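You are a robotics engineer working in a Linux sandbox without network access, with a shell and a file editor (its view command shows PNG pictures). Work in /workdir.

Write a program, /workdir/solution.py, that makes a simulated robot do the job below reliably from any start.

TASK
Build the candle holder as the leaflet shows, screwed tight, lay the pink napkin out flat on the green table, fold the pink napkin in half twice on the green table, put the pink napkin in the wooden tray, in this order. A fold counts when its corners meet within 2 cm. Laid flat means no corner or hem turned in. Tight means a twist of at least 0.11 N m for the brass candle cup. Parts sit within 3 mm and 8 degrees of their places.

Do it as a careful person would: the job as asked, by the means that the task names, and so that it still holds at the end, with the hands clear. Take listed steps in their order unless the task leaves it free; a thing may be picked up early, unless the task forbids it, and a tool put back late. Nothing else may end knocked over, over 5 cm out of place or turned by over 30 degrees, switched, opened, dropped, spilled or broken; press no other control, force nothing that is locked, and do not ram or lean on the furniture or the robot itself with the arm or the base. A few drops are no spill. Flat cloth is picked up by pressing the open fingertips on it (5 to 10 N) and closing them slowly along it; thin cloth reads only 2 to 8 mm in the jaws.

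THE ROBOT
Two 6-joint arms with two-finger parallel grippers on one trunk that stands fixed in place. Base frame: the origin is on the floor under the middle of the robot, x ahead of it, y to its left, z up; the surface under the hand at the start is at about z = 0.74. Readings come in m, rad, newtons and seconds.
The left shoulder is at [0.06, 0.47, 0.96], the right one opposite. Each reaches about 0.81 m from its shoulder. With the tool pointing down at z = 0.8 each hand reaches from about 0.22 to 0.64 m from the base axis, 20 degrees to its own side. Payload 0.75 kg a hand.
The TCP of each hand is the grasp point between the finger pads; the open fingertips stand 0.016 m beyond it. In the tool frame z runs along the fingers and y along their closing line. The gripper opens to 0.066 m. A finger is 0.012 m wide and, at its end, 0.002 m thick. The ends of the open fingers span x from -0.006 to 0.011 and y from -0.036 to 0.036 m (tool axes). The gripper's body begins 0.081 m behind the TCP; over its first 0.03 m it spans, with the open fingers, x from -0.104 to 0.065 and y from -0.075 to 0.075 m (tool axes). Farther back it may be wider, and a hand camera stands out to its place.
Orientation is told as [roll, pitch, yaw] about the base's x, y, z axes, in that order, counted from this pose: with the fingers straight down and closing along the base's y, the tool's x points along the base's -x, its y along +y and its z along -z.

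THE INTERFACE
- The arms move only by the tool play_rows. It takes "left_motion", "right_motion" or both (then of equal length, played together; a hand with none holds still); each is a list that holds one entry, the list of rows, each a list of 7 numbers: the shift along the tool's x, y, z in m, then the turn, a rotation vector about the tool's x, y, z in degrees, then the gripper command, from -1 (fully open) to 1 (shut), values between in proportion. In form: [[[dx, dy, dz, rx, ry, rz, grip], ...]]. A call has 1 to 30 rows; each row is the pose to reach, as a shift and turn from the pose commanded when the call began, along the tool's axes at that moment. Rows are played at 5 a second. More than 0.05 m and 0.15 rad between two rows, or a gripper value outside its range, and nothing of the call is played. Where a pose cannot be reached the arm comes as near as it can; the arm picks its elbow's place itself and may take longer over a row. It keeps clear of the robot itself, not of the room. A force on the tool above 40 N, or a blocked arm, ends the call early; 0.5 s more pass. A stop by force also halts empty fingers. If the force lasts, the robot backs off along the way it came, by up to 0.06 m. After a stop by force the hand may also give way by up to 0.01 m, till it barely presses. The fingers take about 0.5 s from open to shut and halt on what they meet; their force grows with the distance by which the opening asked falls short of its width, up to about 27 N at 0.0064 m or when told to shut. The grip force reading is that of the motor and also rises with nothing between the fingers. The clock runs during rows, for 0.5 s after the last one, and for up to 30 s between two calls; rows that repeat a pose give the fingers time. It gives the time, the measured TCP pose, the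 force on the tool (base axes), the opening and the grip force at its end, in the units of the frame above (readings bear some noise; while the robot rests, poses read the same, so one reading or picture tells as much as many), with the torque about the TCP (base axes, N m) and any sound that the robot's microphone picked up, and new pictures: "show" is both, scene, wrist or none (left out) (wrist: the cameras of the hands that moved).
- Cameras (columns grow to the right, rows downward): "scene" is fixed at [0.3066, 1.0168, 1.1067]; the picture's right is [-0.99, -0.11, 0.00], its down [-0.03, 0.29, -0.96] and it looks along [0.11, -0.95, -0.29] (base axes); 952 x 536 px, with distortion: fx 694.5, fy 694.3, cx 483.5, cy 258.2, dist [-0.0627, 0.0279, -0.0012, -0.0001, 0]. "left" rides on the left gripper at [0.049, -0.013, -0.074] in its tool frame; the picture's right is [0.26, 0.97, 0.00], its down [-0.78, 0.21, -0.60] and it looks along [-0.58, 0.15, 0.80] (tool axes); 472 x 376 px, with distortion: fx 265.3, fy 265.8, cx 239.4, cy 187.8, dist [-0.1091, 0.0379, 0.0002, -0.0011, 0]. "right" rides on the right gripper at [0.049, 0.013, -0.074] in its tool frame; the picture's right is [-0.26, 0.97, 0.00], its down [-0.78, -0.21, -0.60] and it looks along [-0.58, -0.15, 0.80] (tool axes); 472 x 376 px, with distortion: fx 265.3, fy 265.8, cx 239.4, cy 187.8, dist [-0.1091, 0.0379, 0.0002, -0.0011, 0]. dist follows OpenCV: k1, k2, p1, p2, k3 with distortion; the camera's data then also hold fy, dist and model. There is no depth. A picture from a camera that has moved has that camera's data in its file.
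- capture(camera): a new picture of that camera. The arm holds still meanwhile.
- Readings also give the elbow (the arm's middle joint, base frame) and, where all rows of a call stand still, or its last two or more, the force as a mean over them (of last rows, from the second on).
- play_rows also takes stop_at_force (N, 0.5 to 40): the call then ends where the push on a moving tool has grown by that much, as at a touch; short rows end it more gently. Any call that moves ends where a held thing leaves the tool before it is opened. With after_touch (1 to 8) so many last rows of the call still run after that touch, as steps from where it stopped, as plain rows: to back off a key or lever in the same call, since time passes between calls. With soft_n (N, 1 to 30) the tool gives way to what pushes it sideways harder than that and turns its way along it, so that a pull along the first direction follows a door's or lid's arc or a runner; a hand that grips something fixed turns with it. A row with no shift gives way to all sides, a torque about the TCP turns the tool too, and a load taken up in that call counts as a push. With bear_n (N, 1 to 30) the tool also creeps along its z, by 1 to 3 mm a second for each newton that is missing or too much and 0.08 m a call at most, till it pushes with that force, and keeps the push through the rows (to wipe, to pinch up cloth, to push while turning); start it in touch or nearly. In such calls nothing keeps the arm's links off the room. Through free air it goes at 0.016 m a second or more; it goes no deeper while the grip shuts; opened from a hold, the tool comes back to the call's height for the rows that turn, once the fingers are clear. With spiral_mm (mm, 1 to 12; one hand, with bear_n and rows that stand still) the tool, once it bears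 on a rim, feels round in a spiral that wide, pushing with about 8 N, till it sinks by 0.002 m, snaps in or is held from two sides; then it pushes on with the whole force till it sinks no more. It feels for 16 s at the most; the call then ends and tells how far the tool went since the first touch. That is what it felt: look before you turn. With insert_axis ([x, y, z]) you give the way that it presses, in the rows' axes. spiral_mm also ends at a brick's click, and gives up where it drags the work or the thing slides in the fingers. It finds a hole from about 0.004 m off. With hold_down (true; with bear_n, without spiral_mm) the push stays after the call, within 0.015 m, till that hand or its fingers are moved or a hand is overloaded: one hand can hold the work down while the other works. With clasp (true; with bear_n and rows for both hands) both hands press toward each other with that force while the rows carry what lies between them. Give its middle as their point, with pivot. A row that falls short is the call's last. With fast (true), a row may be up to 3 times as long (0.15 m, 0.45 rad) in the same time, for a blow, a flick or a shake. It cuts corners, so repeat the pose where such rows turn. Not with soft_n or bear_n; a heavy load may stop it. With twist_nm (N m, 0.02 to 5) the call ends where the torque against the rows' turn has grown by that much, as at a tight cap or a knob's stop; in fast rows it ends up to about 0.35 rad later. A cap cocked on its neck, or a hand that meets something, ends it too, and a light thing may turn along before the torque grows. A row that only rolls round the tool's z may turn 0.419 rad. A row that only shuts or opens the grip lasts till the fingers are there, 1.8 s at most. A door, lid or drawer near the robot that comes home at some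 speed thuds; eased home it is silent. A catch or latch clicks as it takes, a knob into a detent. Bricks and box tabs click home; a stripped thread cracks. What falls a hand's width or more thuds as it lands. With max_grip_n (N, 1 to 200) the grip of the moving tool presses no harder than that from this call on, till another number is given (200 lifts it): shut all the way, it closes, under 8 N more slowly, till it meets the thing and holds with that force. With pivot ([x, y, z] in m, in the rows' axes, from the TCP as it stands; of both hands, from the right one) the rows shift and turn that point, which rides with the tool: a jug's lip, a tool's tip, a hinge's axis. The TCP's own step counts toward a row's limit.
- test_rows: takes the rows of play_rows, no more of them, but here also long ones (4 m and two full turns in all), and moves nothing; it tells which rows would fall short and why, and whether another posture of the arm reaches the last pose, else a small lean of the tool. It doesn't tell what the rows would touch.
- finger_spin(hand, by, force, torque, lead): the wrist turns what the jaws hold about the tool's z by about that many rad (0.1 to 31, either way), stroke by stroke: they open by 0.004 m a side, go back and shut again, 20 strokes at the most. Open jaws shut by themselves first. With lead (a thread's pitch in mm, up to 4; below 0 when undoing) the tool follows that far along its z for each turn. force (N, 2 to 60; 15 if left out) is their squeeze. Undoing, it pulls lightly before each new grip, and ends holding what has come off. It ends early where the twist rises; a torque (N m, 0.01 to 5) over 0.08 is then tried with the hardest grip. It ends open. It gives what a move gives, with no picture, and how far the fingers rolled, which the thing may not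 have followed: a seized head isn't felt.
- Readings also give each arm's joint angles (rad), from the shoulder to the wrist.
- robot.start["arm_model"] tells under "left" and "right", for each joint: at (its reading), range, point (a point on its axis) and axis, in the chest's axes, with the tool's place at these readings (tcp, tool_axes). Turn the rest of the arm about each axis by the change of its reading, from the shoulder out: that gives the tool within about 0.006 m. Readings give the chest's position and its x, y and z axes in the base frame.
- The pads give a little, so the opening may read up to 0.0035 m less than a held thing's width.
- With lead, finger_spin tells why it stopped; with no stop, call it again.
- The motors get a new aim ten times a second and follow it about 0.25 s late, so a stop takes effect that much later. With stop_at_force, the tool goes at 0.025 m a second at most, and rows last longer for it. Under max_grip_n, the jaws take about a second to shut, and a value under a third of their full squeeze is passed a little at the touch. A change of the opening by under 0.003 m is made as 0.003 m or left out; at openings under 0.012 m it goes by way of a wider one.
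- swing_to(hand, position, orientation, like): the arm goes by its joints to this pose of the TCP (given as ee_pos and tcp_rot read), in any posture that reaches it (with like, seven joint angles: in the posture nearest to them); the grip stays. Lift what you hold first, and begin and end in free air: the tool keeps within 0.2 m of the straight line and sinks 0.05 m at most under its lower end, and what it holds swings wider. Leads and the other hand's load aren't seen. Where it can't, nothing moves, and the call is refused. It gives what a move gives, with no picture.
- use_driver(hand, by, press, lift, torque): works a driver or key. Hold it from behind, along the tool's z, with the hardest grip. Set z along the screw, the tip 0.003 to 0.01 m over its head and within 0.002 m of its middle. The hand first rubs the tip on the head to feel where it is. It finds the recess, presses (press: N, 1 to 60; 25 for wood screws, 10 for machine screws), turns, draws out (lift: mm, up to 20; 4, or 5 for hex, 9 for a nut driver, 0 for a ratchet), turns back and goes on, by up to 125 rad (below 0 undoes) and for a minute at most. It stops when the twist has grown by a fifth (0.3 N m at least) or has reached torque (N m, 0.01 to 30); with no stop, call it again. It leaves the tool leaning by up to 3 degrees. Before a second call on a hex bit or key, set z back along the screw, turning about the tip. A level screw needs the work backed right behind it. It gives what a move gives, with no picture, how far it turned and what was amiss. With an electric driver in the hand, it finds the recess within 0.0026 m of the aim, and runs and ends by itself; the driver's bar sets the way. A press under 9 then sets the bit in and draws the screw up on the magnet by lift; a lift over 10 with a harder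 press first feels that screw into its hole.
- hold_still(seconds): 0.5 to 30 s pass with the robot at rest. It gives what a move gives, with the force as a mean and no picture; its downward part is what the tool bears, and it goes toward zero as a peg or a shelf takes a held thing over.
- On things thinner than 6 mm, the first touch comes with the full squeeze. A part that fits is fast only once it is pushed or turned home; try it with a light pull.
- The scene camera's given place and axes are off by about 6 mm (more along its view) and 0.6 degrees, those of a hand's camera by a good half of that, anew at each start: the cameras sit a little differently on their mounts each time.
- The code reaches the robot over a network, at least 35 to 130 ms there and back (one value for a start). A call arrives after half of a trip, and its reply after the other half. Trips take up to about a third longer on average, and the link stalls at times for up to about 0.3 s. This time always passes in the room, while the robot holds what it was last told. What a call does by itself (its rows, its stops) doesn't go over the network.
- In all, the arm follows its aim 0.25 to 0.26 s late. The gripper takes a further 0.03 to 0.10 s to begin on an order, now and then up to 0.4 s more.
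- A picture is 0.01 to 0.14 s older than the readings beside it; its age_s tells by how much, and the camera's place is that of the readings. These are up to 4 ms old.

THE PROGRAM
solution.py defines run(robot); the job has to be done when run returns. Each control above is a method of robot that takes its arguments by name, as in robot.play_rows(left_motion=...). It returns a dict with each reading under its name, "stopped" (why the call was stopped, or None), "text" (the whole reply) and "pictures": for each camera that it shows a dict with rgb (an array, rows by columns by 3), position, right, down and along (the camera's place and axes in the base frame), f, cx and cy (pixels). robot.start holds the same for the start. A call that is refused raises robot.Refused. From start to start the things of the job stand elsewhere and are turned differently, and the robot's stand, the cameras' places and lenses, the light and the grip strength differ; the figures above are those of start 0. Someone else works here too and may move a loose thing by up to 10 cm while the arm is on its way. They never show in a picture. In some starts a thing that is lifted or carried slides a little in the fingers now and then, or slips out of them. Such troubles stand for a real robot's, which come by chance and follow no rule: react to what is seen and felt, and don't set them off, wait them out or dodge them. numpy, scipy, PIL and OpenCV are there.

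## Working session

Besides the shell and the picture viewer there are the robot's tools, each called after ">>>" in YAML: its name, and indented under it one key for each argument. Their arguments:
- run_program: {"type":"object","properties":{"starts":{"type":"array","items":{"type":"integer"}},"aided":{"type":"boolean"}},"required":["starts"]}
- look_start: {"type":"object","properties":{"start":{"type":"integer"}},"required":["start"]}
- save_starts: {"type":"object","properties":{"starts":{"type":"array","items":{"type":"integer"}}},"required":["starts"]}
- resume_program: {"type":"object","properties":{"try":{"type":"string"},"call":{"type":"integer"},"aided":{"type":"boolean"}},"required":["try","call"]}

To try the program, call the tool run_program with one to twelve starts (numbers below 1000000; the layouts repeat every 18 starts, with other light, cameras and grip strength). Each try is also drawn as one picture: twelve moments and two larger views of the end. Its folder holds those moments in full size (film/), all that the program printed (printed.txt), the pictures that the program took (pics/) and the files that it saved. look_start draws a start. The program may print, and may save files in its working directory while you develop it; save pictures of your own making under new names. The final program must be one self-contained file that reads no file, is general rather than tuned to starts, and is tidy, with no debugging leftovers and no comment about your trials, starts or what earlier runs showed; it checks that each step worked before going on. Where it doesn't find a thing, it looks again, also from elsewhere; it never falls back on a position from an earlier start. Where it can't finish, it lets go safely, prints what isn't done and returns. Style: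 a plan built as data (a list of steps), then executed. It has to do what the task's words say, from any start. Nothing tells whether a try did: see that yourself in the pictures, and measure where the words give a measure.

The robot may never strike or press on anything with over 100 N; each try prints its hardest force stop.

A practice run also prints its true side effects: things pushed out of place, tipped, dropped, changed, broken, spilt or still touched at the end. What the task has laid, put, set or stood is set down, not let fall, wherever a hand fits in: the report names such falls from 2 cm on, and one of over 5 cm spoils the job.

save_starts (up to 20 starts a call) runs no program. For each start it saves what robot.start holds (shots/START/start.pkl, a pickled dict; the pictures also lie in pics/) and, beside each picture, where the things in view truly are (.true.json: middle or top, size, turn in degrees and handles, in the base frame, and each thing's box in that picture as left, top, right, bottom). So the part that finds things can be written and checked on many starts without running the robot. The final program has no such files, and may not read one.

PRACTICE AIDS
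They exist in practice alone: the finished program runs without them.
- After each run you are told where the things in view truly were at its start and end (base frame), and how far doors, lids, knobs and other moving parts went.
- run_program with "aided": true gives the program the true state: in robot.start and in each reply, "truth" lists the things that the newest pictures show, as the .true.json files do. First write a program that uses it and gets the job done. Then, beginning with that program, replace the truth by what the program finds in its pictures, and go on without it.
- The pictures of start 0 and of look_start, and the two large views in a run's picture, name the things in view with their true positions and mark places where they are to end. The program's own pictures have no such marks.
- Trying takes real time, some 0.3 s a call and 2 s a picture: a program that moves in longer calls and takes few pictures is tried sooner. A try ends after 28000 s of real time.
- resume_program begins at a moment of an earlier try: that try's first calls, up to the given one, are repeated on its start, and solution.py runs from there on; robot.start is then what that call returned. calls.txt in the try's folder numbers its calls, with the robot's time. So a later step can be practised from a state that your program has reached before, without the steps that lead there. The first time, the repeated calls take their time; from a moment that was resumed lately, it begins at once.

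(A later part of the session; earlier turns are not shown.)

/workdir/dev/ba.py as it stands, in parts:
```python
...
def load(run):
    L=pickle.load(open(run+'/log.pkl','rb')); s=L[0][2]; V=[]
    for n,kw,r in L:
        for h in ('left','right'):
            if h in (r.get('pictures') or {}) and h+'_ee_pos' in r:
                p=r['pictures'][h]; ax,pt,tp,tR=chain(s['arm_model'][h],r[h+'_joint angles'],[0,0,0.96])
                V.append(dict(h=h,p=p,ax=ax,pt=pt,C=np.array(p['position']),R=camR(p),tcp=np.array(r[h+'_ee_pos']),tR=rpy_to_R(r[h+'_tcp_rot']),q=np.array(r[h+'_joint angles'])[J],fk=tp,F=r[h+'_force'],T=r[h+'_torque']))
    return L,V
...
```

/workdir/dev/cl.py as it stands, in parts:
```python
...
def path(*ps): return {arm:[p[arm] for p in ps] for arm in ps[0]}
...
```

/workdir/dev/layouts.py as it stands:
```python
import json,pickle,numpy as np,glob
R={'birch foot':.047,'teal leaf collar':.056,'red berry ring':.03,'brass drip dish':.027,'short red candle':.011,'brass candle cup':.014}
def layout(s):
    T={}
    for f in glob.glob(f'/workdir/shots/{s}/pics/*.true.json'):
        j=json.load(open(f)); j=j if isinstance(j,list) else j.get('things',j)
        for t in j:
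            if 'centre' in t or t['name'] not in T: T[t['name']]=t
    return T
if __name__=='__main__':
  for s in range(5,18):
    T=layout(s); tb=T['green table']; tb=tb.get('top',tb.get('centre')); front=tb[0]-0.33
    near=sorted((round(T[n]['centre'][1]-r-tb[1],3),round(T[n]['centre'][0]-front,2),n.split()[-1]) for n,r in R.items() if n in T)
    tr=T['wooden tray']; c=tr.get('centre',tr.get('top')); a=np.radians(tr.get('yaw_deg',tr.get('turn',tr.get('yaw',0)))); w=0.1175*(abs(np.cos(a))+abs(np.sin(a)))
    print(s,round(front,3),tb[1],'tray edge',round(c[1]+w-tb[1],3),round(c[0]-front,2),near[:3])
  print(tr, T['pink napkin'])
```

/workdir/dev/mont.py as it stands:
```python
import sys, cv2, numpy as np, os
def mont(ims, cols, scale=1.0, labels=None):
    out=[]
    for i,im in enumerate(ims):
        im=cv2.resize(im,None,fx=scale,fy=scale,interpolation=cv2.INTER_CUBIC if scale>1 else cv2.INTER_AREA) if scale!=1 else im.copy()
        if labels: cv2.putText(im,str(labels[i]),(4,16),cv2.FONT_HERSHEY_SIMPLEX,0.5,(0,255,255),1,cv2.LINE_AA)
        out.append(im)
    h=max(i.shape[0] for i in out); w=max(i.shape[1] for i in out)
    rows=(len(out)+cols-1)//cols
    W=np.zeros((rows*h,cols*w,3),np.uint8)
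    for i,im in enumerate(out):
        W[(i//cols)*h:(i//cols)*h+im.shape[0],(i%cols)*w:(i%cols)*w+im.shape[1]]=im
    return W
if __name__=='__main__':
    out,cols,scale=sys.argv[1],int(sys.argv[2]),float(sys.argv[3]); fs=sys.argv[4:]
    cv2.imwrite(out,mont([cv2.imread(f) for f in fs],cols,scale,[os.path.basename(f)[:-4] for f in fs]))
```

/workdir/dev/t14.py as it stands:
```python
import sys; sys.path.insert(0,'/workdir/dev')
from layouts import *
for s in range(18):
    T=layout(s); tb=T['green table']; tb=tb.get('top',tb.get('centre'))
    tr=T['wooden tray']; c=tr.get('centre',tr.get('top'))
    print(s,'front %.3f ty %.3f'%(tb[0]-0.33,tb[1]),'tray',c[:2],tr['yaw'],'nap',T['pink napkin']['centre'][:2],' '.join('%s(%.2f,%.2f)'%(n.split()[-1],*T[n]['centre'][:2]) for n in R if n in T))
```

```bash
cd /workdir; python3 - <<'P'
import re,glob,ast,numpy as np
u=np.array([0.2708,0.9626]); a=np.array([u[1],-u[0]])
for r in ('016','024','025','026','027','028','029','030'):
    print('==',r)
    for l in open(glob.glob(f'runs/{r}*/dev.txt')[0]):
        m=re.search(r'\[\[.*?\]\]',l)
        if m and l.startswith(('W','LOOK')):
            try: c=np.array(ast.literal_eval(m.group(0)))
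            except Exception: continue
            if c.shape==(4,3): print(l[:m.start()][:28].ljust(28),'u',np.round(c[:,:2]@u*1000).astype(int),'a',np.round(c[:,:2]@a*1000).astype(int),'z',np.round((c[:,2]-.74)*1000).astype(int))
P
```

```text
== 016
LOOK begin 4 0.843 0.82 0.76 u [ 279   -5 -129  157] a [566 638 426 277] z [1 1 1 2]
LOOK sq 13 0.923 0.91 0.76   u [ 273  -15 -119  190] a [567 641 336 261] z [1 1 1 2]
LOOK sq 23 0.998 0.99 0.753  u [ 275  -30 -114  202] a [559 640 327 245] z [1 1 1 3]
W 0.0019 0.0023              u [239 -79 -84 242] a [507 503 497 502] z [35 22 20 30]
LOOK fold1 37 0.518 0.51 0.7 u [229 -81 -87 241] a [473 482 478 471] z [8 2 1 1]
W 0.0023 0.0019              u [155 127  65 135] a [471 464 398 388] z [31 26  1  1]
LOOK fold2 51 0.249 0.27 0.7 u [137  79  58 135] a [465 470 398 388] z [1 1 1 1]
== 024
== 025
W before                     u [229 -81 -87 241] a [473 482 478 471] z [7 2 1 1]
W closed                     u [205 -52 -62 220] a [472 480 478 470] z [5 2 1 1]
W relief                     u [203 -51 -62 220] a [473 479 475 469] z [5 2 1 1]
W up                         u [195 -55 -66 216] a [478 475 473 473] z [5 2 1 1]
W 0.0023 0.0027              u [205 172 177 204] a [475 485 478 467] z [40 36 12 13]
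W                            u [140 121 145 154] a [464 480 476 464] z [3 1 1 1]
W                            u [102  90 114 122] a [470 481 475 461] z [6 1 1 1]
LOOK fold2 29 0.254 0.27 0.7 u [102  90 114 122] a [470 481 474 461] z [6 1 1 1]
== 026
W closed                     u [215 -54 -61 223] a [469 486 486 470] z [4 2 1 1]
W risen                      u [213 -61 -66 222] a [470 474 474 471] z [4 2 1 1]
W shut                       u [200 -54 -67 217] a [469 472 466 468] z [4 2 1 1]
W up                         u [195 -55 -68 215] a [471 472 466 468] z [5 2 1 1]
W 0.0027 0.0034              u [213 188 192 208] a [483 485 489 477] z [61 54 33 31]
W                            u [120 100 140 145] a [469 485 475 462] z [2 1 1 1]
W                            u [100  89 119 124] a [469 486 475 461] z [7 1 1 1]
LOOK fold2 26 0.261 0.28 0.7 u [101  90 121 124] a [470 487 474 461] z [7 1 1 1]
== 027
W closed                     u [214 -57 -63 223] a [465 480 480 466] z [3 3 1 1]
W risen                      u [210 -60 -66 219] a [470 478 478 469] z [3 3 1 1]
W shut                       u [199 -50 -66 215] a [473 483 478 471] z [5 2 1 1]
W up                         u [196 -48 -64 214] a [472 480 476 469] z [6 2 1 1]
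W 0.0023 0.0034              u [218 191 193 212] a [487 494 487 481] z [65 60 37 36]
W                            u [120 111 140 145] a [472 477 470 464] z [2 1 1 1]
W                            u [ 89  83 108 112] a [466 473 462 456] z [7 1 1 1]
LOOK fold2 26 0.254 0.27 0.7 u [ 88  83 108 111] a [465 473 462 455] z [7 1 1 1]
== 028
W closed                     u [212 -55 -62 224] a [468 482 480 467] z [4 3 1 1]
W risen                      u [210 -55 -63 224] a [470 483 481 467] z [4 3 1 1]
W shut                       u [201 -51 -62 220] a [467 484 481 458] z [5 3 1 1]
W up                         u [194 -45 -59 213] a [471 482 479 463] z [4 3 1 1]
W 0.0027 0.003               u [216 190 194 208] a [483 491 480 477] z [57 56 30 29]
W                            u [136 118 148 159] a [465 472 463 457] z [4 1 1 1]
W                            u [ 98  88 113 119] a [460 471 456 450] z [8 1 1 1]
LOOK fold2 25 0.252 0.27 0.7 u [ 98  88 113 119] a [460 470 456 450] z [8 1 1 1]
== 029
W closed                     u [217 -50 -57 227] a [464 486 485 464] z [4 2 1 1]
W risen                      u [215 -41 -55 227] a [460 497 491 457] z [5 3 1 1]
W shut                       u [211 -29 -55 228] a [451 504 492 450] z [7 1 1 1]
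W up                         u [208 -25 -53 225] a [446 502 493 446] z [6 1 1 1]
W 0.0027 0.0027              u [204 184 106 198] a [462 497 336 368] z [36 63  1  1]
W                            u [145 117  87 198] a [450 475 325 368] z [1 1 1 1]
W                            u [113  96  48 146] a [428 465 318 289] z [4 1 1 1]
LOOK fold2 26 0.303 0.32 0.7 u [113  96  48 148] a [428 465 318 289] z [4 1 0 1]
== 030
W closed                     u [210 -56 -62 219] a [467 482 482 469] z [5 3 1 1]
W risen                      u [209 -59 -64 218] a [469 476 476 472] z [5 2 1 1]
W shut                       u [206 -58 -65 216] a [464 477 477 467] z [5 3 1 1]
W up                         u [206 -51 -64 217] a [457 480 476 460] z [6 3 1 1]
W 0.0027 0.0118              u [206 182 126 205] a [458 483 381 338] z [31 42  1  1]
W                            u [154 132 124 207] a [453 474 389 338] z [1 1 1 1]
W                            u [109  92 104 152] a [446 470 374 303] z [3 1 0 1]
LOOK fold2 26 0.323 0.34 0.7 u [110  92 104 153] a [446 470 374 303] z [3 1 1 1]
```

```bash
cd /workdir; grep -l "fold1" dev/x*.py; tail -12 runs/016_start11/solution.py 2>/dev/null | cut -c1-260; ls runs/016_start11; cat dev/devtools.py; cat src/40_seeing.py src/60_napkin_seeing.py
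```

```text
dev/x4.py
dev/x5.py
    robot,body,front,y0=setup(robot); L,R=body.arms; centre=np.array([0.45,-0.04])
    n=look(body,centre,'begin')
    for k in (0,1,0,1):
        square_up(body,centre,k); n=look(body,centre,'sq')
        if n.area/SIDE**2>0.975: break
    nl,nr,fl,fr=true_quad(body); s=unit(nl+fl-nr-fr); nn=-across(s); c=(nl+nr+fl+fr)/4; sep=norm(nl+fl-nr-fr)/2-0.032
    phi=math.radians(-15); c1=np.array([0.435,-0.045])
    fold(body,c,heading(nn),sep,c1-toward(phi)*0.08,phi,0.5,0.0)
    n=look(body,c1,'fold1'); c,u,w,h=rect(n); u=u*np.sign(u[1]); say('W rect',c,u,w,h); sep=h-0.032
    if not os.path.exists('.link'): c,u,sep=c1,across(toward(phi)),0.128
    fold(body,c,heading(u),sep,c-u*0.08,heading(u),0.4,0.9)
    n=look(body,c1,'fold2'); body.view()
calls.txt
dev.txt
film
film.png
log.pkl
nap004.png
nap013.png
nap023.png
nap037.png
nap051.png
pics
printed.txt
solution.py
# ---- development only ----
import pickle, time, os, sys
np.set_printoptions(precision=4, suppress=True, linewidth=170)
_LOG=open('dev.txt','w') if os.path.exists('.link') else sys.stdout
def say(*a):
    print(*a,file=_LOG,flush=True)
class Recorder:
    def __init__(s,robot):
        s._r=robot; s.start=robot.start; s.Refused=robot.Refused; s.n=0; s.truth={}; s._t(robot.start)
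        s.f=open('log.pkl','wb'); pickle.dump(('start',{},robot.start),s.f); s.t0=time.time(); s.time=robot.start.get('t',0)
    def _t(s,r):
        for t in r.get('truth') or []:
            if 'centre' in t: s.truth[t['name']]=t
    def __getattr__(s,name):
        def call(**kw):
            r=getattr(s._r,name)(**kw); s.n+=1; s._t(r); s.time=r.get('t',s.time)
            r2=dict(r)
            if r.get('pictures'):
                r2['pictures']={c:{**p,'rgb':cv2.imencode('.png',p['rgb'])[1]} for c,p in r['pictures'].items()}
            pickle.dump((name,kw,r2),s.f); s.f.flush()
            if name!='capture':
                hs=[h for h in('left','right') if h+'_motion' in kw or kw.get('hand')==h]
                say(f"  [{s.n}] t={s.time:.1f} rt={time.time()-s.t0:.0f} {name}",{k:v for k,v in kw.items() if 'motion' not in k} or '',*[f"{h[0]}:{len(kw.get(h+'_motion',[[]])[0])} {r[h+'_ee_pos']} F{r[h+'_force']} Tz{r[h+'_torque'][2]} w{r[h+'_width']}" for h in hs if h+'_ee_pos' in r],(r.get('stopped') or '')[:150],*[l for l in r['text'].split('\n') if ':' not in l[:32] and not l.startswith(('stopped','left joints','right joints'))],*[l for l in r['text'].split('\n') if l.startswith('sound')])
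            else: say(f"  [{s.n}] capture {kw['camera']}")
            return r
        return call
def read_log(path):
    out=[]
    with open(path+'/log.pkl','rb') as f:
        while True:
            try: x=pickle.load(f)
            except Exception: break
            if isinstance(x,list): return x
            for p in (x[2].get('pictures') or {}).values():
                if p['rgb'].ndim<3: p['rgb']=cv2.imdecode(p['rgb'],1)
            out.append(x)
    return out
class Replay:
    def __init__(s,start): s.start=start
def logged_views(path):
    L=read_log(path); body=Body(Replay(L[0][2])); V=[]
    for n,(name,kw,r) in enumerate(L):
        if 'left_ee_pos' in r: body.take(r)
        for c,p in (r.get('pictures') or {}).items():
            v=View(p,{'left':body.left,'right':body.right}.get(c)); v.n=n; v.cam=c; v.raw=p; v.truth={t['name']:t for t in r.get('truth') or [] if 'centre' in t}; V.append(v)
    return L,body,V
def dev_key(robot):
    return os.path.basename(os.getcwd()).split('_start')[1].split('_')[0]
def dev_cal(robot, body):
    """calibrate, or load the calibration when resumed"""
    f=f'/workdir/dev/cal/{dev_key(robot)}.pkl'
    if robot.start['t']>0.5 or (os.path.exists(f) and globals().get('SKIP_CAL')):
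        for a,c in zip(body.arms,pickle.load(open(f,'rb'))): a.offsets,a.mount,a.shift,a.table=c
        return
    views,spots,share,unsure=calibrate(body); say('cal',len(spots),share,np.degrees(unsure))
    for a in body.arms: say(np.degrees(a.offsets),a.mount)
    pickle.dump([(a.offsets,a.mount,a.shift,a.table) for a in body.arms],open(f,'wb'))
def load_cal(body,key,V=()):
    for a,c in zip(body.arms,pickle.load(open(f'/workdir/dev/cal/{key}.pkl','rb'))): a.offsets,a.mount,a.shift,a.table=c
    for v in V: v.place()
def map_image(top):
    t=top.tint; g=t[...,2]-(t[...,0]+t[...,1])/3
    im=np.clip(np.exp(np.dstack([g+t[...,1]-0.1,g,g+t[...,0]-0.1]))*150,0,255).astype(np.uint8)*top.known[...,None].astype(np.uint8)
    return np.ascontiguousarray(im[::-1,::-1])
def map_px(top,xy):
    p=(np.asarray(xy)[...,:2]-top.origin)/top.step; n=len(top.xy)
    return np.round(np.stack([n-1-p[...,1],n-1-p[...,0]],-1)).astype(np.int32)
def draw_napkin(nap,truth=None,marks=()):
    top=nap.map; im=map_image(top); P=lambda xy:tuple(int(x) for x in map_px(top,xy))
    cv2.polylines(im,[map_px(top,nap.rim)],True,(255,120,0),1)
    for c in nap.corners:
        for d in (c.first,c.second): cv2.line(im,P(c.xy),P(c.xy+0.02*d),(0,0,0),1)
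        cv2.putText(im,f'{c.score:.2f}',P(c.xy-0.02*c.inward+[0,0.012]),0,0.4,(0,0,160),1)
    if truth:
        for k,c in enumerate(truth['own_corners']): cv2.circle(im,P(c),2,(0,255,255),-1); cv2.putText(im,str(k),P(c),0,0.4,(0,255,255),1)
    for m in marks: cv2.circle(im,P(m),3,(0,200,0),-1)
    return im
# --------------------------------------------------------------------------------------------
# Seeing: colours, and the table top from above
# --------------------------------------------------------------------------------------------

def log_colour(rgb):
    """Red over green, blue over green and brightness, as logarithms."""
    logs = np.log(cv2.GaussianBlur(rgb.astype(np.float32), (0, 0), 0.6) + 4)
    return np.stack([logs[..., 0] - logs[..., 1], logs[..., 2] - logs[..., 1], logs.mean(2)], -1)


def table_colour(views):
    """The log colour of the green table, as the camera of these views renders it."""
    modes = []
    for view in views:
        colours = log_colour(view.rgb)[~finger_mask(view, 4)]
        colours = colours[(colours[:, :2].sum(1) < -0.04) & (colours[:, 2] > np.percentile(colours[:, 2], 30))]
        if len(colours) > 5000:
            counts, reds, blues = np.histogram2d(colours[:, 0], colours[:, 1], 100, [[-0.5, 0.5]] * 2)
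            i, j = np.unravel_index(cv2.GaussianBlur(counts, (0, 0), 1.5).argmax(), counts.shape)
            near = np.linalg.norm(colours[:, :2] - [reds[i] + 0.005, blues[j] + 0.005], axis=1) < 0.04
            modes.append(np.median(colours[near], 0))
    if not modes:
        raise Failed("the green table is not in view")
    return np.median(modes, 0).astype(np.float32)


def tint_of(view):
    """The view's log colours less those of the table."""
    return log_colour(view.rgb) - view.arm.table


def near_colour(tint, first, last, within):
    """Which pixels lie within this distance of the stretch of hues from first to last."""
    line = np.subtract(last, first)
    share = np.clip((tint[..., :2] - first) @ line / max(line @ line, 1e-9), 0, 1)
    return np.linalg.norm(tint[..., :2] - first - share[..., None] * line, axis=-1) < within


def is_table(tint):
    return near_colour(tint, (0, 0), (0.02, 0), 0.07) & (tint[..., 2] > -0.9)


def is_pink(tint):
    return near_colour(tint, (0.38, 0.16), (0.5, 0.19), 0.065)


def is_cloth(tint):
    return near_colour(tint, (0.15, 0.07), (0.52, 0.19), 0.075) & (tint[..., 0] > 0.095) & (tint[..., 2] > -1.2)


def disc(radius):
    return cv2.getStructuringElement(cv2.MORPH_ELLIPSE, (2 * radius + 1,) * 2)


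def grown(mask, radius):
    """The mask grown by this many pixels, or shrunk if they are below zero."""
    return (cv2.dilate if radius > 0 else cv2.erode)(mask.astype(np.uint8), disc(abs(radius))) > 0


class Map:
    """A square of a level over the table as seen from above; rows run along x and columns along y."""

    def __init__(self, views, centre, half, height=0.001, step=0.001):
        self.step, self.origin = step, np.asarray(centre)[:2] - half
        count = round(2 * half / step)
        self.xy = self.origin + step * np.stack(np.mgrid[:count, :count], -1)
        points = np.dstack([self.xy, np.full((count, count), TABLE_Z + height)])
        self.tints = np.array([view.sample(tint_of(view), points) for view in views])
        self.seen = np.array([view.sample((~finger_mask(view, 4)).astype(np.float32), points) > 0.99 for view in views])
        sharpness = np.array([(view.pos[2] - TABLE_Z) / np.linalg.norm(points - view.pos, axis=-1) ** 3 for view in views])
        self.best = (sharpness * self.seen).argmax(0)
        self.tint = np.take_along_axis(self.tints, self.best[None, ..., None], 0)[0]
        self.known = self.seen.any(0)

    def anywhere(self, test):
        """The pixels that pass a colour test in at least one view."""
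        return (test(self.tints) & self.seen).any(0)

    def read(self, image, xy):
        """Values of an image of this map at an array of places."""
        pixels = (np.asarray(xy) - self.origin)[..., ::-1] / self.step
        values = pick(np.asarray(image, np.float32), pixels.reshape(1, -1, 2))
        return values.reshape(pixels.shape[:-1] + np.shape(image)[2:])

    def outline(self, mask):
        """The places along the rim of the mask's largest patch, counterclockwise, one step apart."""
        contours = cv2.findContours(mask.astype(np.uint8), cv2.RETR_EXTERNAL, cv2.CHAIN_APPROX_NONE)[0]
        rim = self.origin + self.step * max(contours, key=cv2.contourArea)[:, 0, ::-1]
        if cv2.contourArea(rim.astype(np.float32), True) < 0:
            rim = rim[::-1]
        rim = sum(np.roll(rim, k, 0) for k in range(-2, 3)) / 5
        rim = np.r_[rim, rim[:1]]
        way = np.r_[0, np.cumsum(np.linalg.norm(np.diff(rim, axis=0), axis=1))]
        return np.stack([np.interp(np.arange(0, way[-1], self.step), way, rim[:, k]) for k in (0, 1)], 1)


# --------------------------------------------------------------------------------------------
# Seeing the napkin
# --------------------------------------------------------------------------------------------

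SIDE = 0.32             # of the napkin
CHECK = 0.04            # the spacing of its white lines


class Corner:
    """A corner of the napkin's outline, with the directions of its two sides: the second lies left of the first."""

    def __init__(self, xy, first, second, index):
        self.xy, self.first, self.second, self.index = xy, first, second, index
        self.score = 0.0

    @property
    def inward(self):
        return unit(self.first + self.second)


class Napkin:
    """The napkin as it lies, from views of the hands' cameras."""

    def __init__(self, views, centre, half=0.3):
        self.map = top = Map(views, centre, half)
        pink = grown(grown(top.anywhere(is_pink), -2), 9)
        mask = grown(grown(pink & top.anywhere(is_cloth), 3), -3) & ~top.anywhere(is_table)
        mask = grown(grown(mask, -2), 2)
        if mask.sum() < 3000:
            raise Failed("the napkin is not in view")
        self.rim = top.outline(mask)
        self.mask = np.zeros(mask.shape, np.uint8)
        cv2.fillPoly(self.mask, [np.round((self.rim - top.origin)[:, ::-1] / top.step).astype(np.int32)], 1)
        self.area = self.mask.sum() * top.step ** 2
        self.centre = top.xy[self.mask > 0].mean(0)
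        self.whole = top.read(grown(top.known, -3), self.rim).mean() > 0.99
        self.depth = cv2.distanceTransform(self.mask, cv2.DIST_L2, 5) * top.step
        self.corners = self.find_corners()

    def find_corners(self):
        """The sharp turns of the outline, scored by how much they look like a true corner lying flat."""
        rim, corners = self.rim, []
        ahead, behind = np.roll(rim, -18, 0) - rim, rim - np.roll(rim, 18, 0)
        bend = wrap(np.arctan2(ahead[:, 1], ahead[:, 0]) - np.arctan2(behind[:, 1], behind[:, 0]))
        peak = bend >= np.max([np.roll(bend, k) for k in range(-12, 13)], 0)
        for index in np.flatnonzero(peak & (bend > 0.7)):
            lines = []
            for way in (1, -1):
                points = rim[(index + way * np.arange(5, 34)) % len(rim)]
                direction = np.linalg.svd(points - points.mean(0), full_matrices=False)[2][0]
                lines.append((points.mean(0), direction * np.sign(direction @ (points[-1] - points[0]))))
            (a, first), (b, second) = lines
            xy = rim[index]
            if across(first) @ second > 0.6:
                xy = a + first * np.linalg.solve(np.c_[first, -second], b - a)[0]
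            corner = Corner(xy if norm(xy - rim[index]) < 0.01 else rim[index], first, second, index)
            corner.score = self.likeness(corner) * math.exp(-(first @ second / 0.4) ** 2)
            corners.append(corner)
        return sorted(corners, key=lambda corner: -corner.score)

    def likeness(self, corner):
        """How well the white lines near a corner run along both of its sides, as they do at a hem."""
        steps = np.arange(0.002, 0.056, 0.002)
        u, v = np.meshgrid(steps, steps, indexing="ij")
        places = corner.xy + u[..., None] * corner.first + v[..., None] * corner.second
        best = 0.0
        for tint, seen in zip(self.map.tints, self.map.seen):
            if self.map.read(seen, places).mean() < 0.97:
                continue
            white = -np.clip(self.map.read(tint[..., 0], places), 0.15, 0.55)
            lines = [np.exp(-(((steps - shift + CHECK / 2) % CHECK - CHECK / 2) / 0.0035) ** 2)
                     for shift in np.arange(-0.002, 0.008, 0.002)]
            for a in lines:
                for b in lines:
                    best = max(best, np.corrcoef(np.maximum.outer(a, b).ravel(), white.ravel())[0, 1])
        return best
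```

```bash
cd /workdir; cat src/30_calibration.py; cat dev/lib.py; python3 dev/t14.py | cut -c1-230
```

```text
# --------------------------------------------------------------------------------------------
# Calibration: the errors of the joint readings and camera mounts, from views of the room
# --------------------------------------------------------------------------------------------

# Edges of the end of an open finger, in tool axes: its back, its end and its inner side.
FINGER_EDGES = np.array([[[0.0105, 0.0412, 0.004], [0.0077, 0.0374, TIP]],
                         [[0.0077, 0.033, TIP], [-0.0016, 0.033, TIP]],
                         [[-0.0016, 0.033, TIP], [-0.0088, 0.035, -0.004]]])


def pick(image, pixels):
    """Values of an image at a 2-D array of fractional pixels."""
    pixels = np.asarray(pixels, np.float32)
    return cv2.remap(image, pixels[..., 0], pixels[..., 1], cv2.INTER_LINEAR, borderMode=cv2.BORDER_REPLICATE)


def find_edges(image, pixels, normals, reach):
    """How far along each normal the image rises most steeply, and by how much it rises there."""
    steps = np.arange(-reach, reach + 0.01, 0.25)
    line = pixels[:, None] + normals[:, None] * steps[:, None]
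    rise = np.maximum(pick(image, line + normals[:, None]) - pick(image, line - normals[:, None]), 0)
    near = np.abs(steps - steps[rise.argmax(1)][:, None]) <= 1.5
    weight = near * np.maximum(rise - rise.max(1, keepdims=True) / 2, 0) + 1e-9
    return (weight * steps).sum(1) / weight.sum(1), rise.max(1)


def fit_mount(views):
    """The camera's shift on its mount, from where the open fingertips stand in these views."""
    view = views[0]
    image = np.percentile([v.rgb.max(2) for v in views], 75, axis=0).astype(np.float32)
    tcp, tool = view.joints[2:]
    share = np.linspace(0.2, 0.8, 9)[:, None]
    edges = np.array([(a + share * (b - a)) * [1, side, 1] for side in (-1, 1) for a, b in FINGER_EDGES])
    view.pos, view.rot = view.told

    def outline(shift):
        return view.project(tcp + (edges - shift) @ tool.T)

    along = np.diff(outline(np.zeros(3))[:, [0, -1]], axis=1)[:, 0]
    normals = np.repeat([unit(across(d)) * side for d, side in zip(along, [-1] * 3 + [1] * 3)], 9, axis=0)
    soft = np.log(cv2.GaussianBlur(image, (0, 0), 1) + 10)

    def contrast(shift):
        pixels = outline(shift).reshape(1, -1, 2)
        return (pick(soft, pixels + 3 * normals) - pick(soft, pixels - 3 * normals)).mean()

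    grid = np.arange(-0.012, 0.012, 0.001)
    shift = max((np.array([x, y, z]) for x in grid for y in grid for z in (-0.005, 0, 0.005)), key=contrast)
    for reach in (6, 4, 3, 2, 2):
        pixels = outline(shift).reshape(-1, 2)
        miss = find_edges(image, pixels, normals, reach)[0]
        slope = np.array([((outline(shift + d).reshape(-1, 2) - pixels) * normals).sum(1) for d in np.eye(3) * 1e-4]).T
        weight = 1 / np.sqrt(1 + (3 * miss / reach) ** 2)
        shift = shift + 1e-4 * np.linalg.lstsq(slope * weight[:, None], miss * weight, rcond=None)[0]
    view.place()
    return shift


def finger_mask(view, margin=2):
    """The pixels that the open fingers cover."""
    tcp, tool = view.joints[2:]
    mask = np.zeros(view.rgb.shape[:2], np.uint8)
    for side in (-1, 1):
        tip = FINGER_EDGES.reshape(-1, 3) * [1, side, 1] - view.arm.mount[:3]
        local = (tcp + tip @ tool.T - view.told[0]) @ view.told[1]
        pixels = cv2.projectPoints(local, np.zeros(3), np.zeros(3), view.matrix, view.dist)[0][:, 0]
        ends = [pixels[a] + 600 * unit(pixels[a] - pixels[b]) for a, b in ((0, 1), (5, 4))]
        outline = np.r_[[ends[0]], pixels, [ends[1]], [ends[0] + ends[1] - pixels[2]]]
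        cv2.fillPoly(mask, [np.round(outline).astype(np.int32)], 1)
    return cv2.dilate(mask, np.ones((2 * margin + 1,) * 2, np.uint8)) > 0


def find_features(view):
    """Rays (camera axes) and descriptors of the distinct spots in a view."""
    grey = cv2.resize(cv2.cvtColor(view.rgb, cv2.COLOR_RGB2GRAY), None, fx=2, fy=2, interpolation=cv2.INTER_CUBIC)
    free = cv2.resize((~finger_mask(view, 8)).astype(np.uint8), None, fx=2, fy=2)
    spots, looks = cv2.SIFT_create(contrastThreshold=0.015).detectAndCompute(grey, free)
    keep = [k for k, spot in enumerate(spots) if spot.size > 3.5]
    if len(keep) < 10:
        return np.zeros((0, 3)), np.zeros((0, 128), np.float32)
    pixels = (np.array([spots[k].pt for k in keep]) + 0.25) / 2 - 0.5
    return view.local_rays(pixels), np.sqrt(looks[keep] / looks[keep].sum(1, keepdims=True))


def match_features(view_a, found_a, view_b, found_b):
    """Index pairs of features that look alike and can be the same spot on or over the table."""
    if min(len(found_a[0]), len(found_b[0])) < 10:
        return []
    alike = found_a[1] @ found_b[1].T
    a, b = np.arange(len(alike)), alike.argmax(1)
    gaps = np.sqrt(np.maximum(2 - 2 * np.partition(alike, -2, axis=1)[:, -2:], 0))
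    keep = (alike.argmax(0)[b] == a) & (gaps[:, 1] < 0.78 * gaps[:, 0])
    a, b = a[keep], b[keep]
    rays_a, rays_b = found_a[0][a] @ view_a.rot.T, found_b[0][b] @ view_b.rot.T
    keep = np.zeros(len(a), bool)
    for z in TABLE_Z + np.arange(-0.01, 0.26, 0.02):
        far_a, far_b = (z - view_a.pos[2]) / rays_a[:, 2], (z - view_b.pos[2]) / rays_b[:, 2]
        apart = view_a.pos + far_a[:, None] * rays_a - view_b.pos - far_b[:, None] * rays_b
        keep |= (far_a > 0) & (far_b > 0) & (far_a < 0.8) & (np.linalg.norm(apart, axis=1) < 0.04 + 0.06 * far_a)
    a, b = a[keep], b[keep]
    if len(a) < 10:
        return []
    flat_a, flat_b = (found[0][k, :2] / found[0][k, 2:] for found, k in ((found_a, a), (found_b, b)))
    agree = cv2.findEssentialMat(flat_a, flat_b, np.eye(3), cv2.RANSAC, 0.999, 0.003)[1]
    if agree is None or agree.sum() < 10:
        return []
    return list(zip(a[agree[:, 0] > 0], b[agree[:, 0] > 0]))


def find_tracks(views):
    """Spots seen in three views or more, each as a list of (view number, ray in camera axes)."""
    found = [find_features(view) for view in views]
    parent = {}

    def root(node):
        while parent.setdefault(node, node) != node:
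            node = parent[node]
        return node

    for i in range(len(views)):
        for j in range(i):
            for a, b in match_features(views[i], found[i], views[j], found[j]):
                parent[root((i, a))] = root((j, b))
    groups = {}
    for node in list(parent):
        groups.setdefault(root(node), []).append(node)
    return [[(i, found[i][0][k]) for i, k in group] for group in groups.values()
            if len({i for i, _ in group}) == len(group) >= 3]


def cross_matrices(v):
    return np.cross(np.eye(3), v[:, None, :])


def adjust(views, tracks, arms):
    """Bundle adjustment of the arms' joint offsets and camera mounts.

    Each view may also lie a little off by itself, for the play in the gears. Returns the
    spots, the share of sightings that fit, and how unsure each arm's worst offset still is.
    """
    count = len(views)
    seen_in = np.array([i for track in tracks for i, _ in track])
    spot_of = np.array([k for k, track in enumerate(tracks) for _ in track])
    rays = np.array([ray for track in tracks for _, ray in track])
    focal = views[0].matrix[0, 0]
    own = [slice(12 * arms.index(view.arm), 12 * arms.index(view.arm) + 12) for view in views]
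    play = [slice(12 * len(arms) + 6 * i, 12 * len(arms) + 6 * i + 6) for i in range(count)]
    spread = np.r_[np.tile([0.04, 0.012, 0.012, 0.06, 0.04, 0.05] + [0.0003] * 3 + [0.004] * 3, len(arms)),
                   np.tile([0.0005] * 3 + [0.0018] * 3, count)]
    expected = np.r_[np.concatenate([np.r_[np.zeros(6), arm.mount[:3], np.zeros(3)] for arm in arms]), np.zeros(6 * count)]
    x, weight = expected.copy(), np.ones(len(rays))

    def summed(values, index, size):
        total = np.zeros((size, *values.shape[1:]))
        np.add.at(total, index, values)
        return total

    for step in range(14):
        places, turns, slope = np.zeros((count, 3)), np.zeros((count, 3, 3)), np.zeros((count, 6, len(x)))
        for i, view in enumerate(views):
            pos, rot = view.placed(*x[own[i]].reshape(2, 6))
            axes, points, tcp, tool = view.joints
            hinges = np.r_[points, np.tile(tcp + TIP * tool[:, 2], (3, 1))]
            twists = np.c_[np.cross(np.r_[axes, tool.T], pos - hinges), np.r_[axes, tool.T]].T
            places[i], turns[i] = pos + x[play[i]][:3], turn(x[play[i]][3:]) @ rot
            slope[i, :, own[i]] = np.c_[twists[:, :6], np.eye(6, 3) @ tool, twists[:, 6:]]
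            slope[i, :, play[i]] = np.eye(6)
        slope = slope.reshape(6 * count, -1)
        sight = np.einsum("nij,nj->ni", turns[seen_in], rays)
        sideways = np.eye(3) - sight[:, :, None] * sight[:, None, :]
        far = np.ones(len(rays))
        for _ in range(2):
            scaled = sideways * (weight / far ** 2)[:, None, None]
            pull = summed(np.einsum("nij,nj->ni", scaled, places[seen_in]), spot_of, len(tracks))
            spots = np.linalg.solve(summed(scaled, spot_of, len(tracks)) + 1e-7 * np.eye(3), pull[..., None])[..., 0]
            line = spots[spot_of] - places[seen_in]
            far = np.maximum(np.linalg.norm(line, axis=1), 0.05)
        line = line / far[:, None]
        miss = (line - sight) * focal
        error = np.linalg.norm(miss, axis=1)
        weight = 1 / (1 + (error / max(0.5, 8 * 0.6 ** step)) ** 2)
        by_spot = (np.eye(3) - line[:, :, None] * line[:, None, :]) * (focal / far)[:, None, None]
        by_view = np.concatenate([-by_spot, cross_matrices(sight) * focal], 2)
        trust = 4 * weight[:, None, None]
        view_t, spot_t = trust * by_view.transpose(0, 2, 1), trust * by_spot.transpose(0, 2, 1)
        link = np.zeros((count, 6, len(tracks), 3))
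        link[seen_in, :, spot_of, :] = view_t @ by_spot
        give = np.linalg.inv(summed(spot_t @ by_spot, spot_of, len(tracks)) + np.eye(3))
        passed = np.einsum("aitj,tjk->aitk", link, give).reshape(6 * count, -1)
        stiff = -passed @ link.reshape(6 * count, -1).T
        for i, block in enumerate(summed(view_t @ by_view, seen_in, count)):
            stiff[6 * i:6 * i + 6, 6 * i:6 * i + 6] += block
        push = (summed(view_t @ miss[..., None], seen_in, count).ravel()
                - passed @ summed(spot_t @ miss[..., None], spot_of, len(tracks)).ravel())
        stiff = slope.T @ stiff @ slope + np.diag(spread ** -2)
        x = x - np.linalg.solve(stiff, slope.T @ push + (x - expected) / spread ** 2)
    unsure = np.sqrt(np.diag(np.linalg.inv(stiff)))
    for k, arm in enumerate(arms):
        arm.offsets, arm.mount = x[12 * k:12 * k + 12].reshape(2, 6)
    for view in views:
        view.place()
    good = summed((error > 1.0).astype(float), spot_of, len(tracks)) == 0
    return spots[good], float((error < 1.0).mean()), [unsure[12 * k + 1:12 * k + 6].max() for k in range(len(arms))]


# Poses for the first look round: x, y (mirrored for the right hand), height, yaw and lean.
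SURVEY = [((0.28, 0.27, 0.30, 0.0, 0.0), (0.28, 0.27, 0.30, -0.2, 0.0)),
          ((0.30, 0.47, 0.27, -0.5, 0.0), (0.36, 0.42, 0.27, -1.0, 0.0)),
          ((0.46, 0.46, 0.20, -1.2, 0.0), (0.48, 0.33, 0.20, -1.3, 0.0)),
          ((0.45, 0.30, 0.17, -0.3, 0.35), None),
          ((0.42, 0.10, 0.17, 0.7, 0.0), None),
          ((0.40, 0.00, 0.18, -0.5, 0.45), None),
          ((0.33, 0.15, 0.23, -0.7, 0.0), None),
          ((0.32, 0.36, 0.26, 0.1, 0.0), (0.33, 0.12, 0.23, -0.7, 0.0)),
          (None, (0.40, 0.00, 0.18, -0.5, 0.45)),
          (None, (0.40, -0.05, 0.20, -0.9, 0.6)),
          (None, (0.40, 0.10, 0.18, 0.1, 0.0))]


def park_pose(arm):
    return at((0.30, 0.42 * arm.side), 0.27), attitude(-0.2 * arm.side)


def calibrate(body):
    """Look round with both hands and find the errors of their readings. Returns the views and spots."""
    views = []
    for stops in SURVEY:
        goals = {arm: [(at((stop[0], stop[1] * arm.side), stop[2]), attitude(stop[3] * arm.side, stop[4]))]
                 for arm, stop in zip(body.arms, stops) if stop}
        body.move(goals, grip=-1, rest=2)
        views += [body.view(arm) for arm in goals]
    body.move({arm: [park_pose(arm)] for arm in body.arms})
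    for arm in body.arms:
        own = [view for view in views if view.arm is arm]
        arm.mount[:3] = fit_mount(own)
        arm.table = table_colour(own)
    spots, share, unsure = adjust(views, find_tracks(views), body.arms)
    return views, spots, share, unsure


import glob
exec(''.join(open(f).read() for f in sorted(glob.glob('/workdir/src/*.py'))+['/workdir/dev/devtools.py']))
from mont import mont
def bgr(x): return np.ascontiguousarray(x[:,:,::-1])
0 front 0.225 ty -0.050 tray [0.403, -0.402] -85.0 nap [0.392, -0.111] foot(0.34,0.11) collar(0.31,0.32) ring(0.57,0.22) dish(0.55,0.34) candle(0.52,0.13) cup(0.46,0.31)
1 front 0.275 ty 0.000 tray [0.477, -0.329] -88.0 nap [0.471, -0.018] foot(0.54,0.14) collar(0.35,0.39) ring(0.49,0.28) dish(0.63,0.40) candle(0.41,0.24) cup(0.47,0.42)
2 front 0.225 ty 0.050 tray [0.39, -0.316] -90.0 nap [0.437, 0.021] foot(0.49,0.38) collar(0.33,0.38) ring(0.50,0.16) dish(0.33,0.21) candle(0.58,0.41) cup(0.55,0.52)
3 front 0.275 ty -0.050 tray [0.429, -0.394] -101.0 nap [0.46, -0.018] foot(0.59,0.34) collar(0.45,0.23) ring(0.57,0.09) dish(0.45,0.10) candle(0.45,0.39) cup(0.46,0.33)
4 front 0.225 ty 0.050 tray [0.514, -0.271] -104.0 nap [0.377, 0.057] foot(0.45,0.24) collar(0.33,0.47) ring(0.46,0.46) dish(0.31,0.24) candle(0.47,0.38) cup(0.54,0.20)
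5 front 0.275 ty 0.050 tray [0.567, -0.311] -89.0 nap [0.407, 0.047] foot(0.62,0.28) collar(0.50,0.44) ring(0.62,0.47) dish(0.52,0.17) candle(0.35,0.16) cup(0.32,0.27)
6 front 0.175 ty -0.050 tray [0.431, -0.39] -91.0 nap [0.427, -0.026] foot(0.39,0.25) collar(0.25,0.28) ring(0.47,0.06) dish(0.33,0.10) candle(0.48,0.17) cup(0.44,0.39)
7 front 0.275 ty 0.050 tray [0.449, -0.289] -95.0 nap [0.501, 0.007] foot(0.46,0.23) collar(0.39,0.47) ring(0.58,0.17) dish(0.33,0.19) candle(0.63,0.49) cup(0.42,0.37)
8 front 0.225 ty -0.100 tray [0.446, -0.436] -89.0 nap [0.396, -0.125] foot(0.46,0.06) collar(0.31,0.30) ring(0.56,0.30) dish(0.45,0.27) candle(0.33,0.07) cup(0.35,0.18)
9 front 0.275 ty -0.050 tray [0.56, -0.402] -88.0 nap [0.5, -0.087] foot(0.48,0.28) collar(0.33,0.34) ring(0.48,0.39) dish(0.39,0.07) candle(0.56,0.08) cup(0.60,0.23)
10 front 0.325 ty -0.050 tray [0.567, -0.385] -102.0 nap [0.468, -0.088] foot(0.57,0.32) collar(0.43,0.38) ring(0.44,0.10) dish(0.53,0.15) candle(0.57,0.40) cup(0.70,0.29)
11 front 0.225 ty 0.000 tray [0.422, -0.355] -86.0 nap [0.395, 0.024] foot(0.44,0.36) collar(0.30,0.37) ring(0.38,0.21) dish(0.56,0.25) candle(0.30,0.46) cup(0.57,0.15)
12 front 0.225 ty 0.100 tray [0.467, -0.23] -76.0 nap [0.43, 0.069] foot(0.39,0.40) collar(0.59,0.42) ring(0.55,0.16) dish(0.47,0.51) candle(0.30,0.40) cup(0.48,0.44)
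13 front 0.225 ty 0.100 tray [0.528, -0.218] -97.0 nap [0.385, 0.081] foot(0.53,0.53) collar(0.36,0.51) ring(0.47,0.33) dish(0.37,0.30) candle(0.57,0.21) cup(0.60,0.32)
14 front 0.275 ty 0.050 tray [0.51, -0.269] -86.0 nap [0.505, 0.067] foot(0.43,0.34) collar(0.40,0.50) ring(0.58,0.36) dish(0.40,0.23) candle(0.45,0.15) cup(0.33,0.16)
15 front 0.275 ty 0.050 tray [0.515, -0.295] -88.0 nap [0.522, 0.051] foot(0.54,0.26) collar(0.51,0.47) ring(0.63,0.43) dish(0.43,0.21) candle(0.42,0.31) cup(0.66,0.23)
16 front 0.275 ty -0.050 tray [0.411, -0.364] -94.0 nap [0.468, -0.038] foot(0.48,0.17) collar(0.33,0.22) ring(0.61,0.28) dish(0.66,0.12) candle(0.44,0.37) cup(0.42,0.28)
17 front 0.175 ty 0.000 tray [0.395, -0.352] -88.0 nap [0.349, 0.013] foot(0.33,0.29) collar(0.49,0.33) ring(0.29,0.41) dish(0.23,0.15) candle(0.41,0.17) cup(0.47,0.11)
```

View /workdir/start0/pics/000_scene.png

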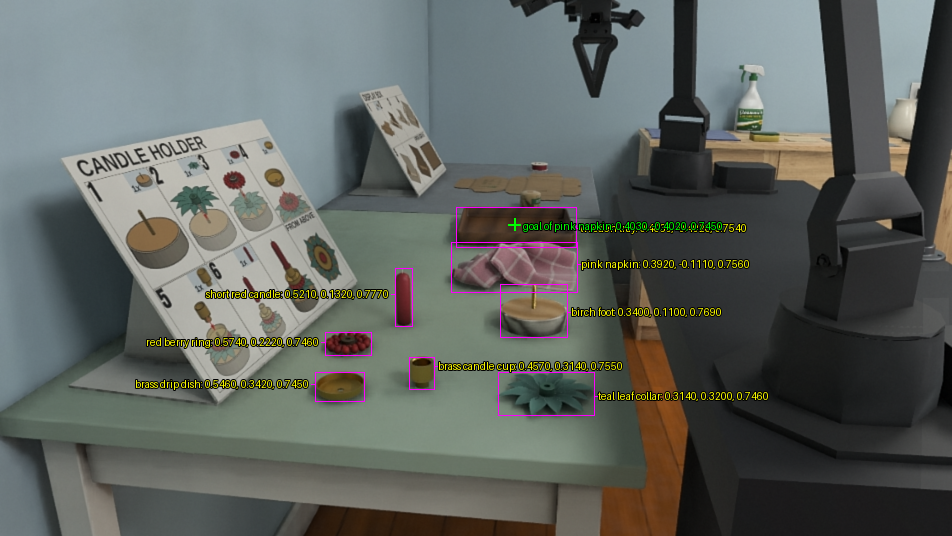

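```bash
cd /workdir; python3 - <<'P'
import json,glob,cv2,numpy as np,sys
sys.path.insert(0,'dev'); from mont import mont
best={}
for s in range(18):
    f=f'shots/{s}/pics/000_scene.true.json'
    t=json.load(open(f)); t=t if isinstance(t,list) else t.get('things',t)
    for x in t:
        if 'box' in x and any(k in x['name'] for k in('foot','collar','ring','dish','candle')):
            b=x['box']; a=(b[2]-b[0])
            if a>best.get(x['name'],(0,))[0]: best[x['name']]=(a,s,b,x)
ims=[]
for n,(a,s,b,x) in best.items():
    print(s,{k:v for k,v in x.items() if k!='box'})
    im=cv2.imread(f'shots/{s}/pics/000_scene.png'); cx,cy=(b[0]+b[2])//2,(b[1]+b[3])//2; r=max(b[2]-b[0],int((b[3]-b[1])*1.3))//2+6
    ims.append(cv2.resize(cv2.getRectSubPix(im,(2*r,int(1.5*r)),(cx,cy)),(480,360),interpolation=cv2.INTER_CUBIC))
cv2.imwrite('v/a.png',mont(ims,3,1.0))
P
```

```text
2 {'name': 'birch foot', 'centre': [0.494, 0.38, 0.769], 'size': [0.094, 0.094, 0.059], 'yaw': -92.0, 'tilt': 0, 'foot_top_z': [0.74, 0.799]}
14 {'name': 'teal leaf collar', 'centre': [0.402, 0.498, 0.746], 'size': [0.112, 0.097, 0.012], 'yaw': -152.0, 'tilt': 0, 'foot_top_z': [0.74, 0.752]}
9 {'name': 'red berry ring', 'centre': [0.481, 0.393, 0.746], 'size': [0.059, 0.059, 0.012], 'yaw': 123.0, 'tilt': 0, 'foot_top_z': [0.74, 0.752]}
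0 {'name': 'brass drip dish', 'centre': [0.546, 0.342, 0.745], 'size': [0.054, 0.054, 0.011], 'yaw': 35.0, 'tilt': 0, 'foot_top_z': [0.74, 0.751]}
2 {'name': 'short red candle', 'centre': [0.576, 0.413, 0.777], 'size': [0.021, 0.021, 0.075], 'yaw': 138.0, 'tilt': 0, 'foot_top_z': [0.74, 0.815]}
2 {'name': 'brass candle cup', 'centre': [0.549, 0.519, 0.755], 'size': [0.028, 0.028, 0.03], 'yaw': 139.0, 'tilt': 0, 'foot_top_z': [0.74, 0.77]}
17 {'name': 'candle holder leaflet', 'centre': [0.719, 0.246, 0.873], 'size': [0.42, 0.193, 0.265], 'yaw': -90.0, 'tilt': 0, 'foot_top_z': [0.74, 1.005]}
```

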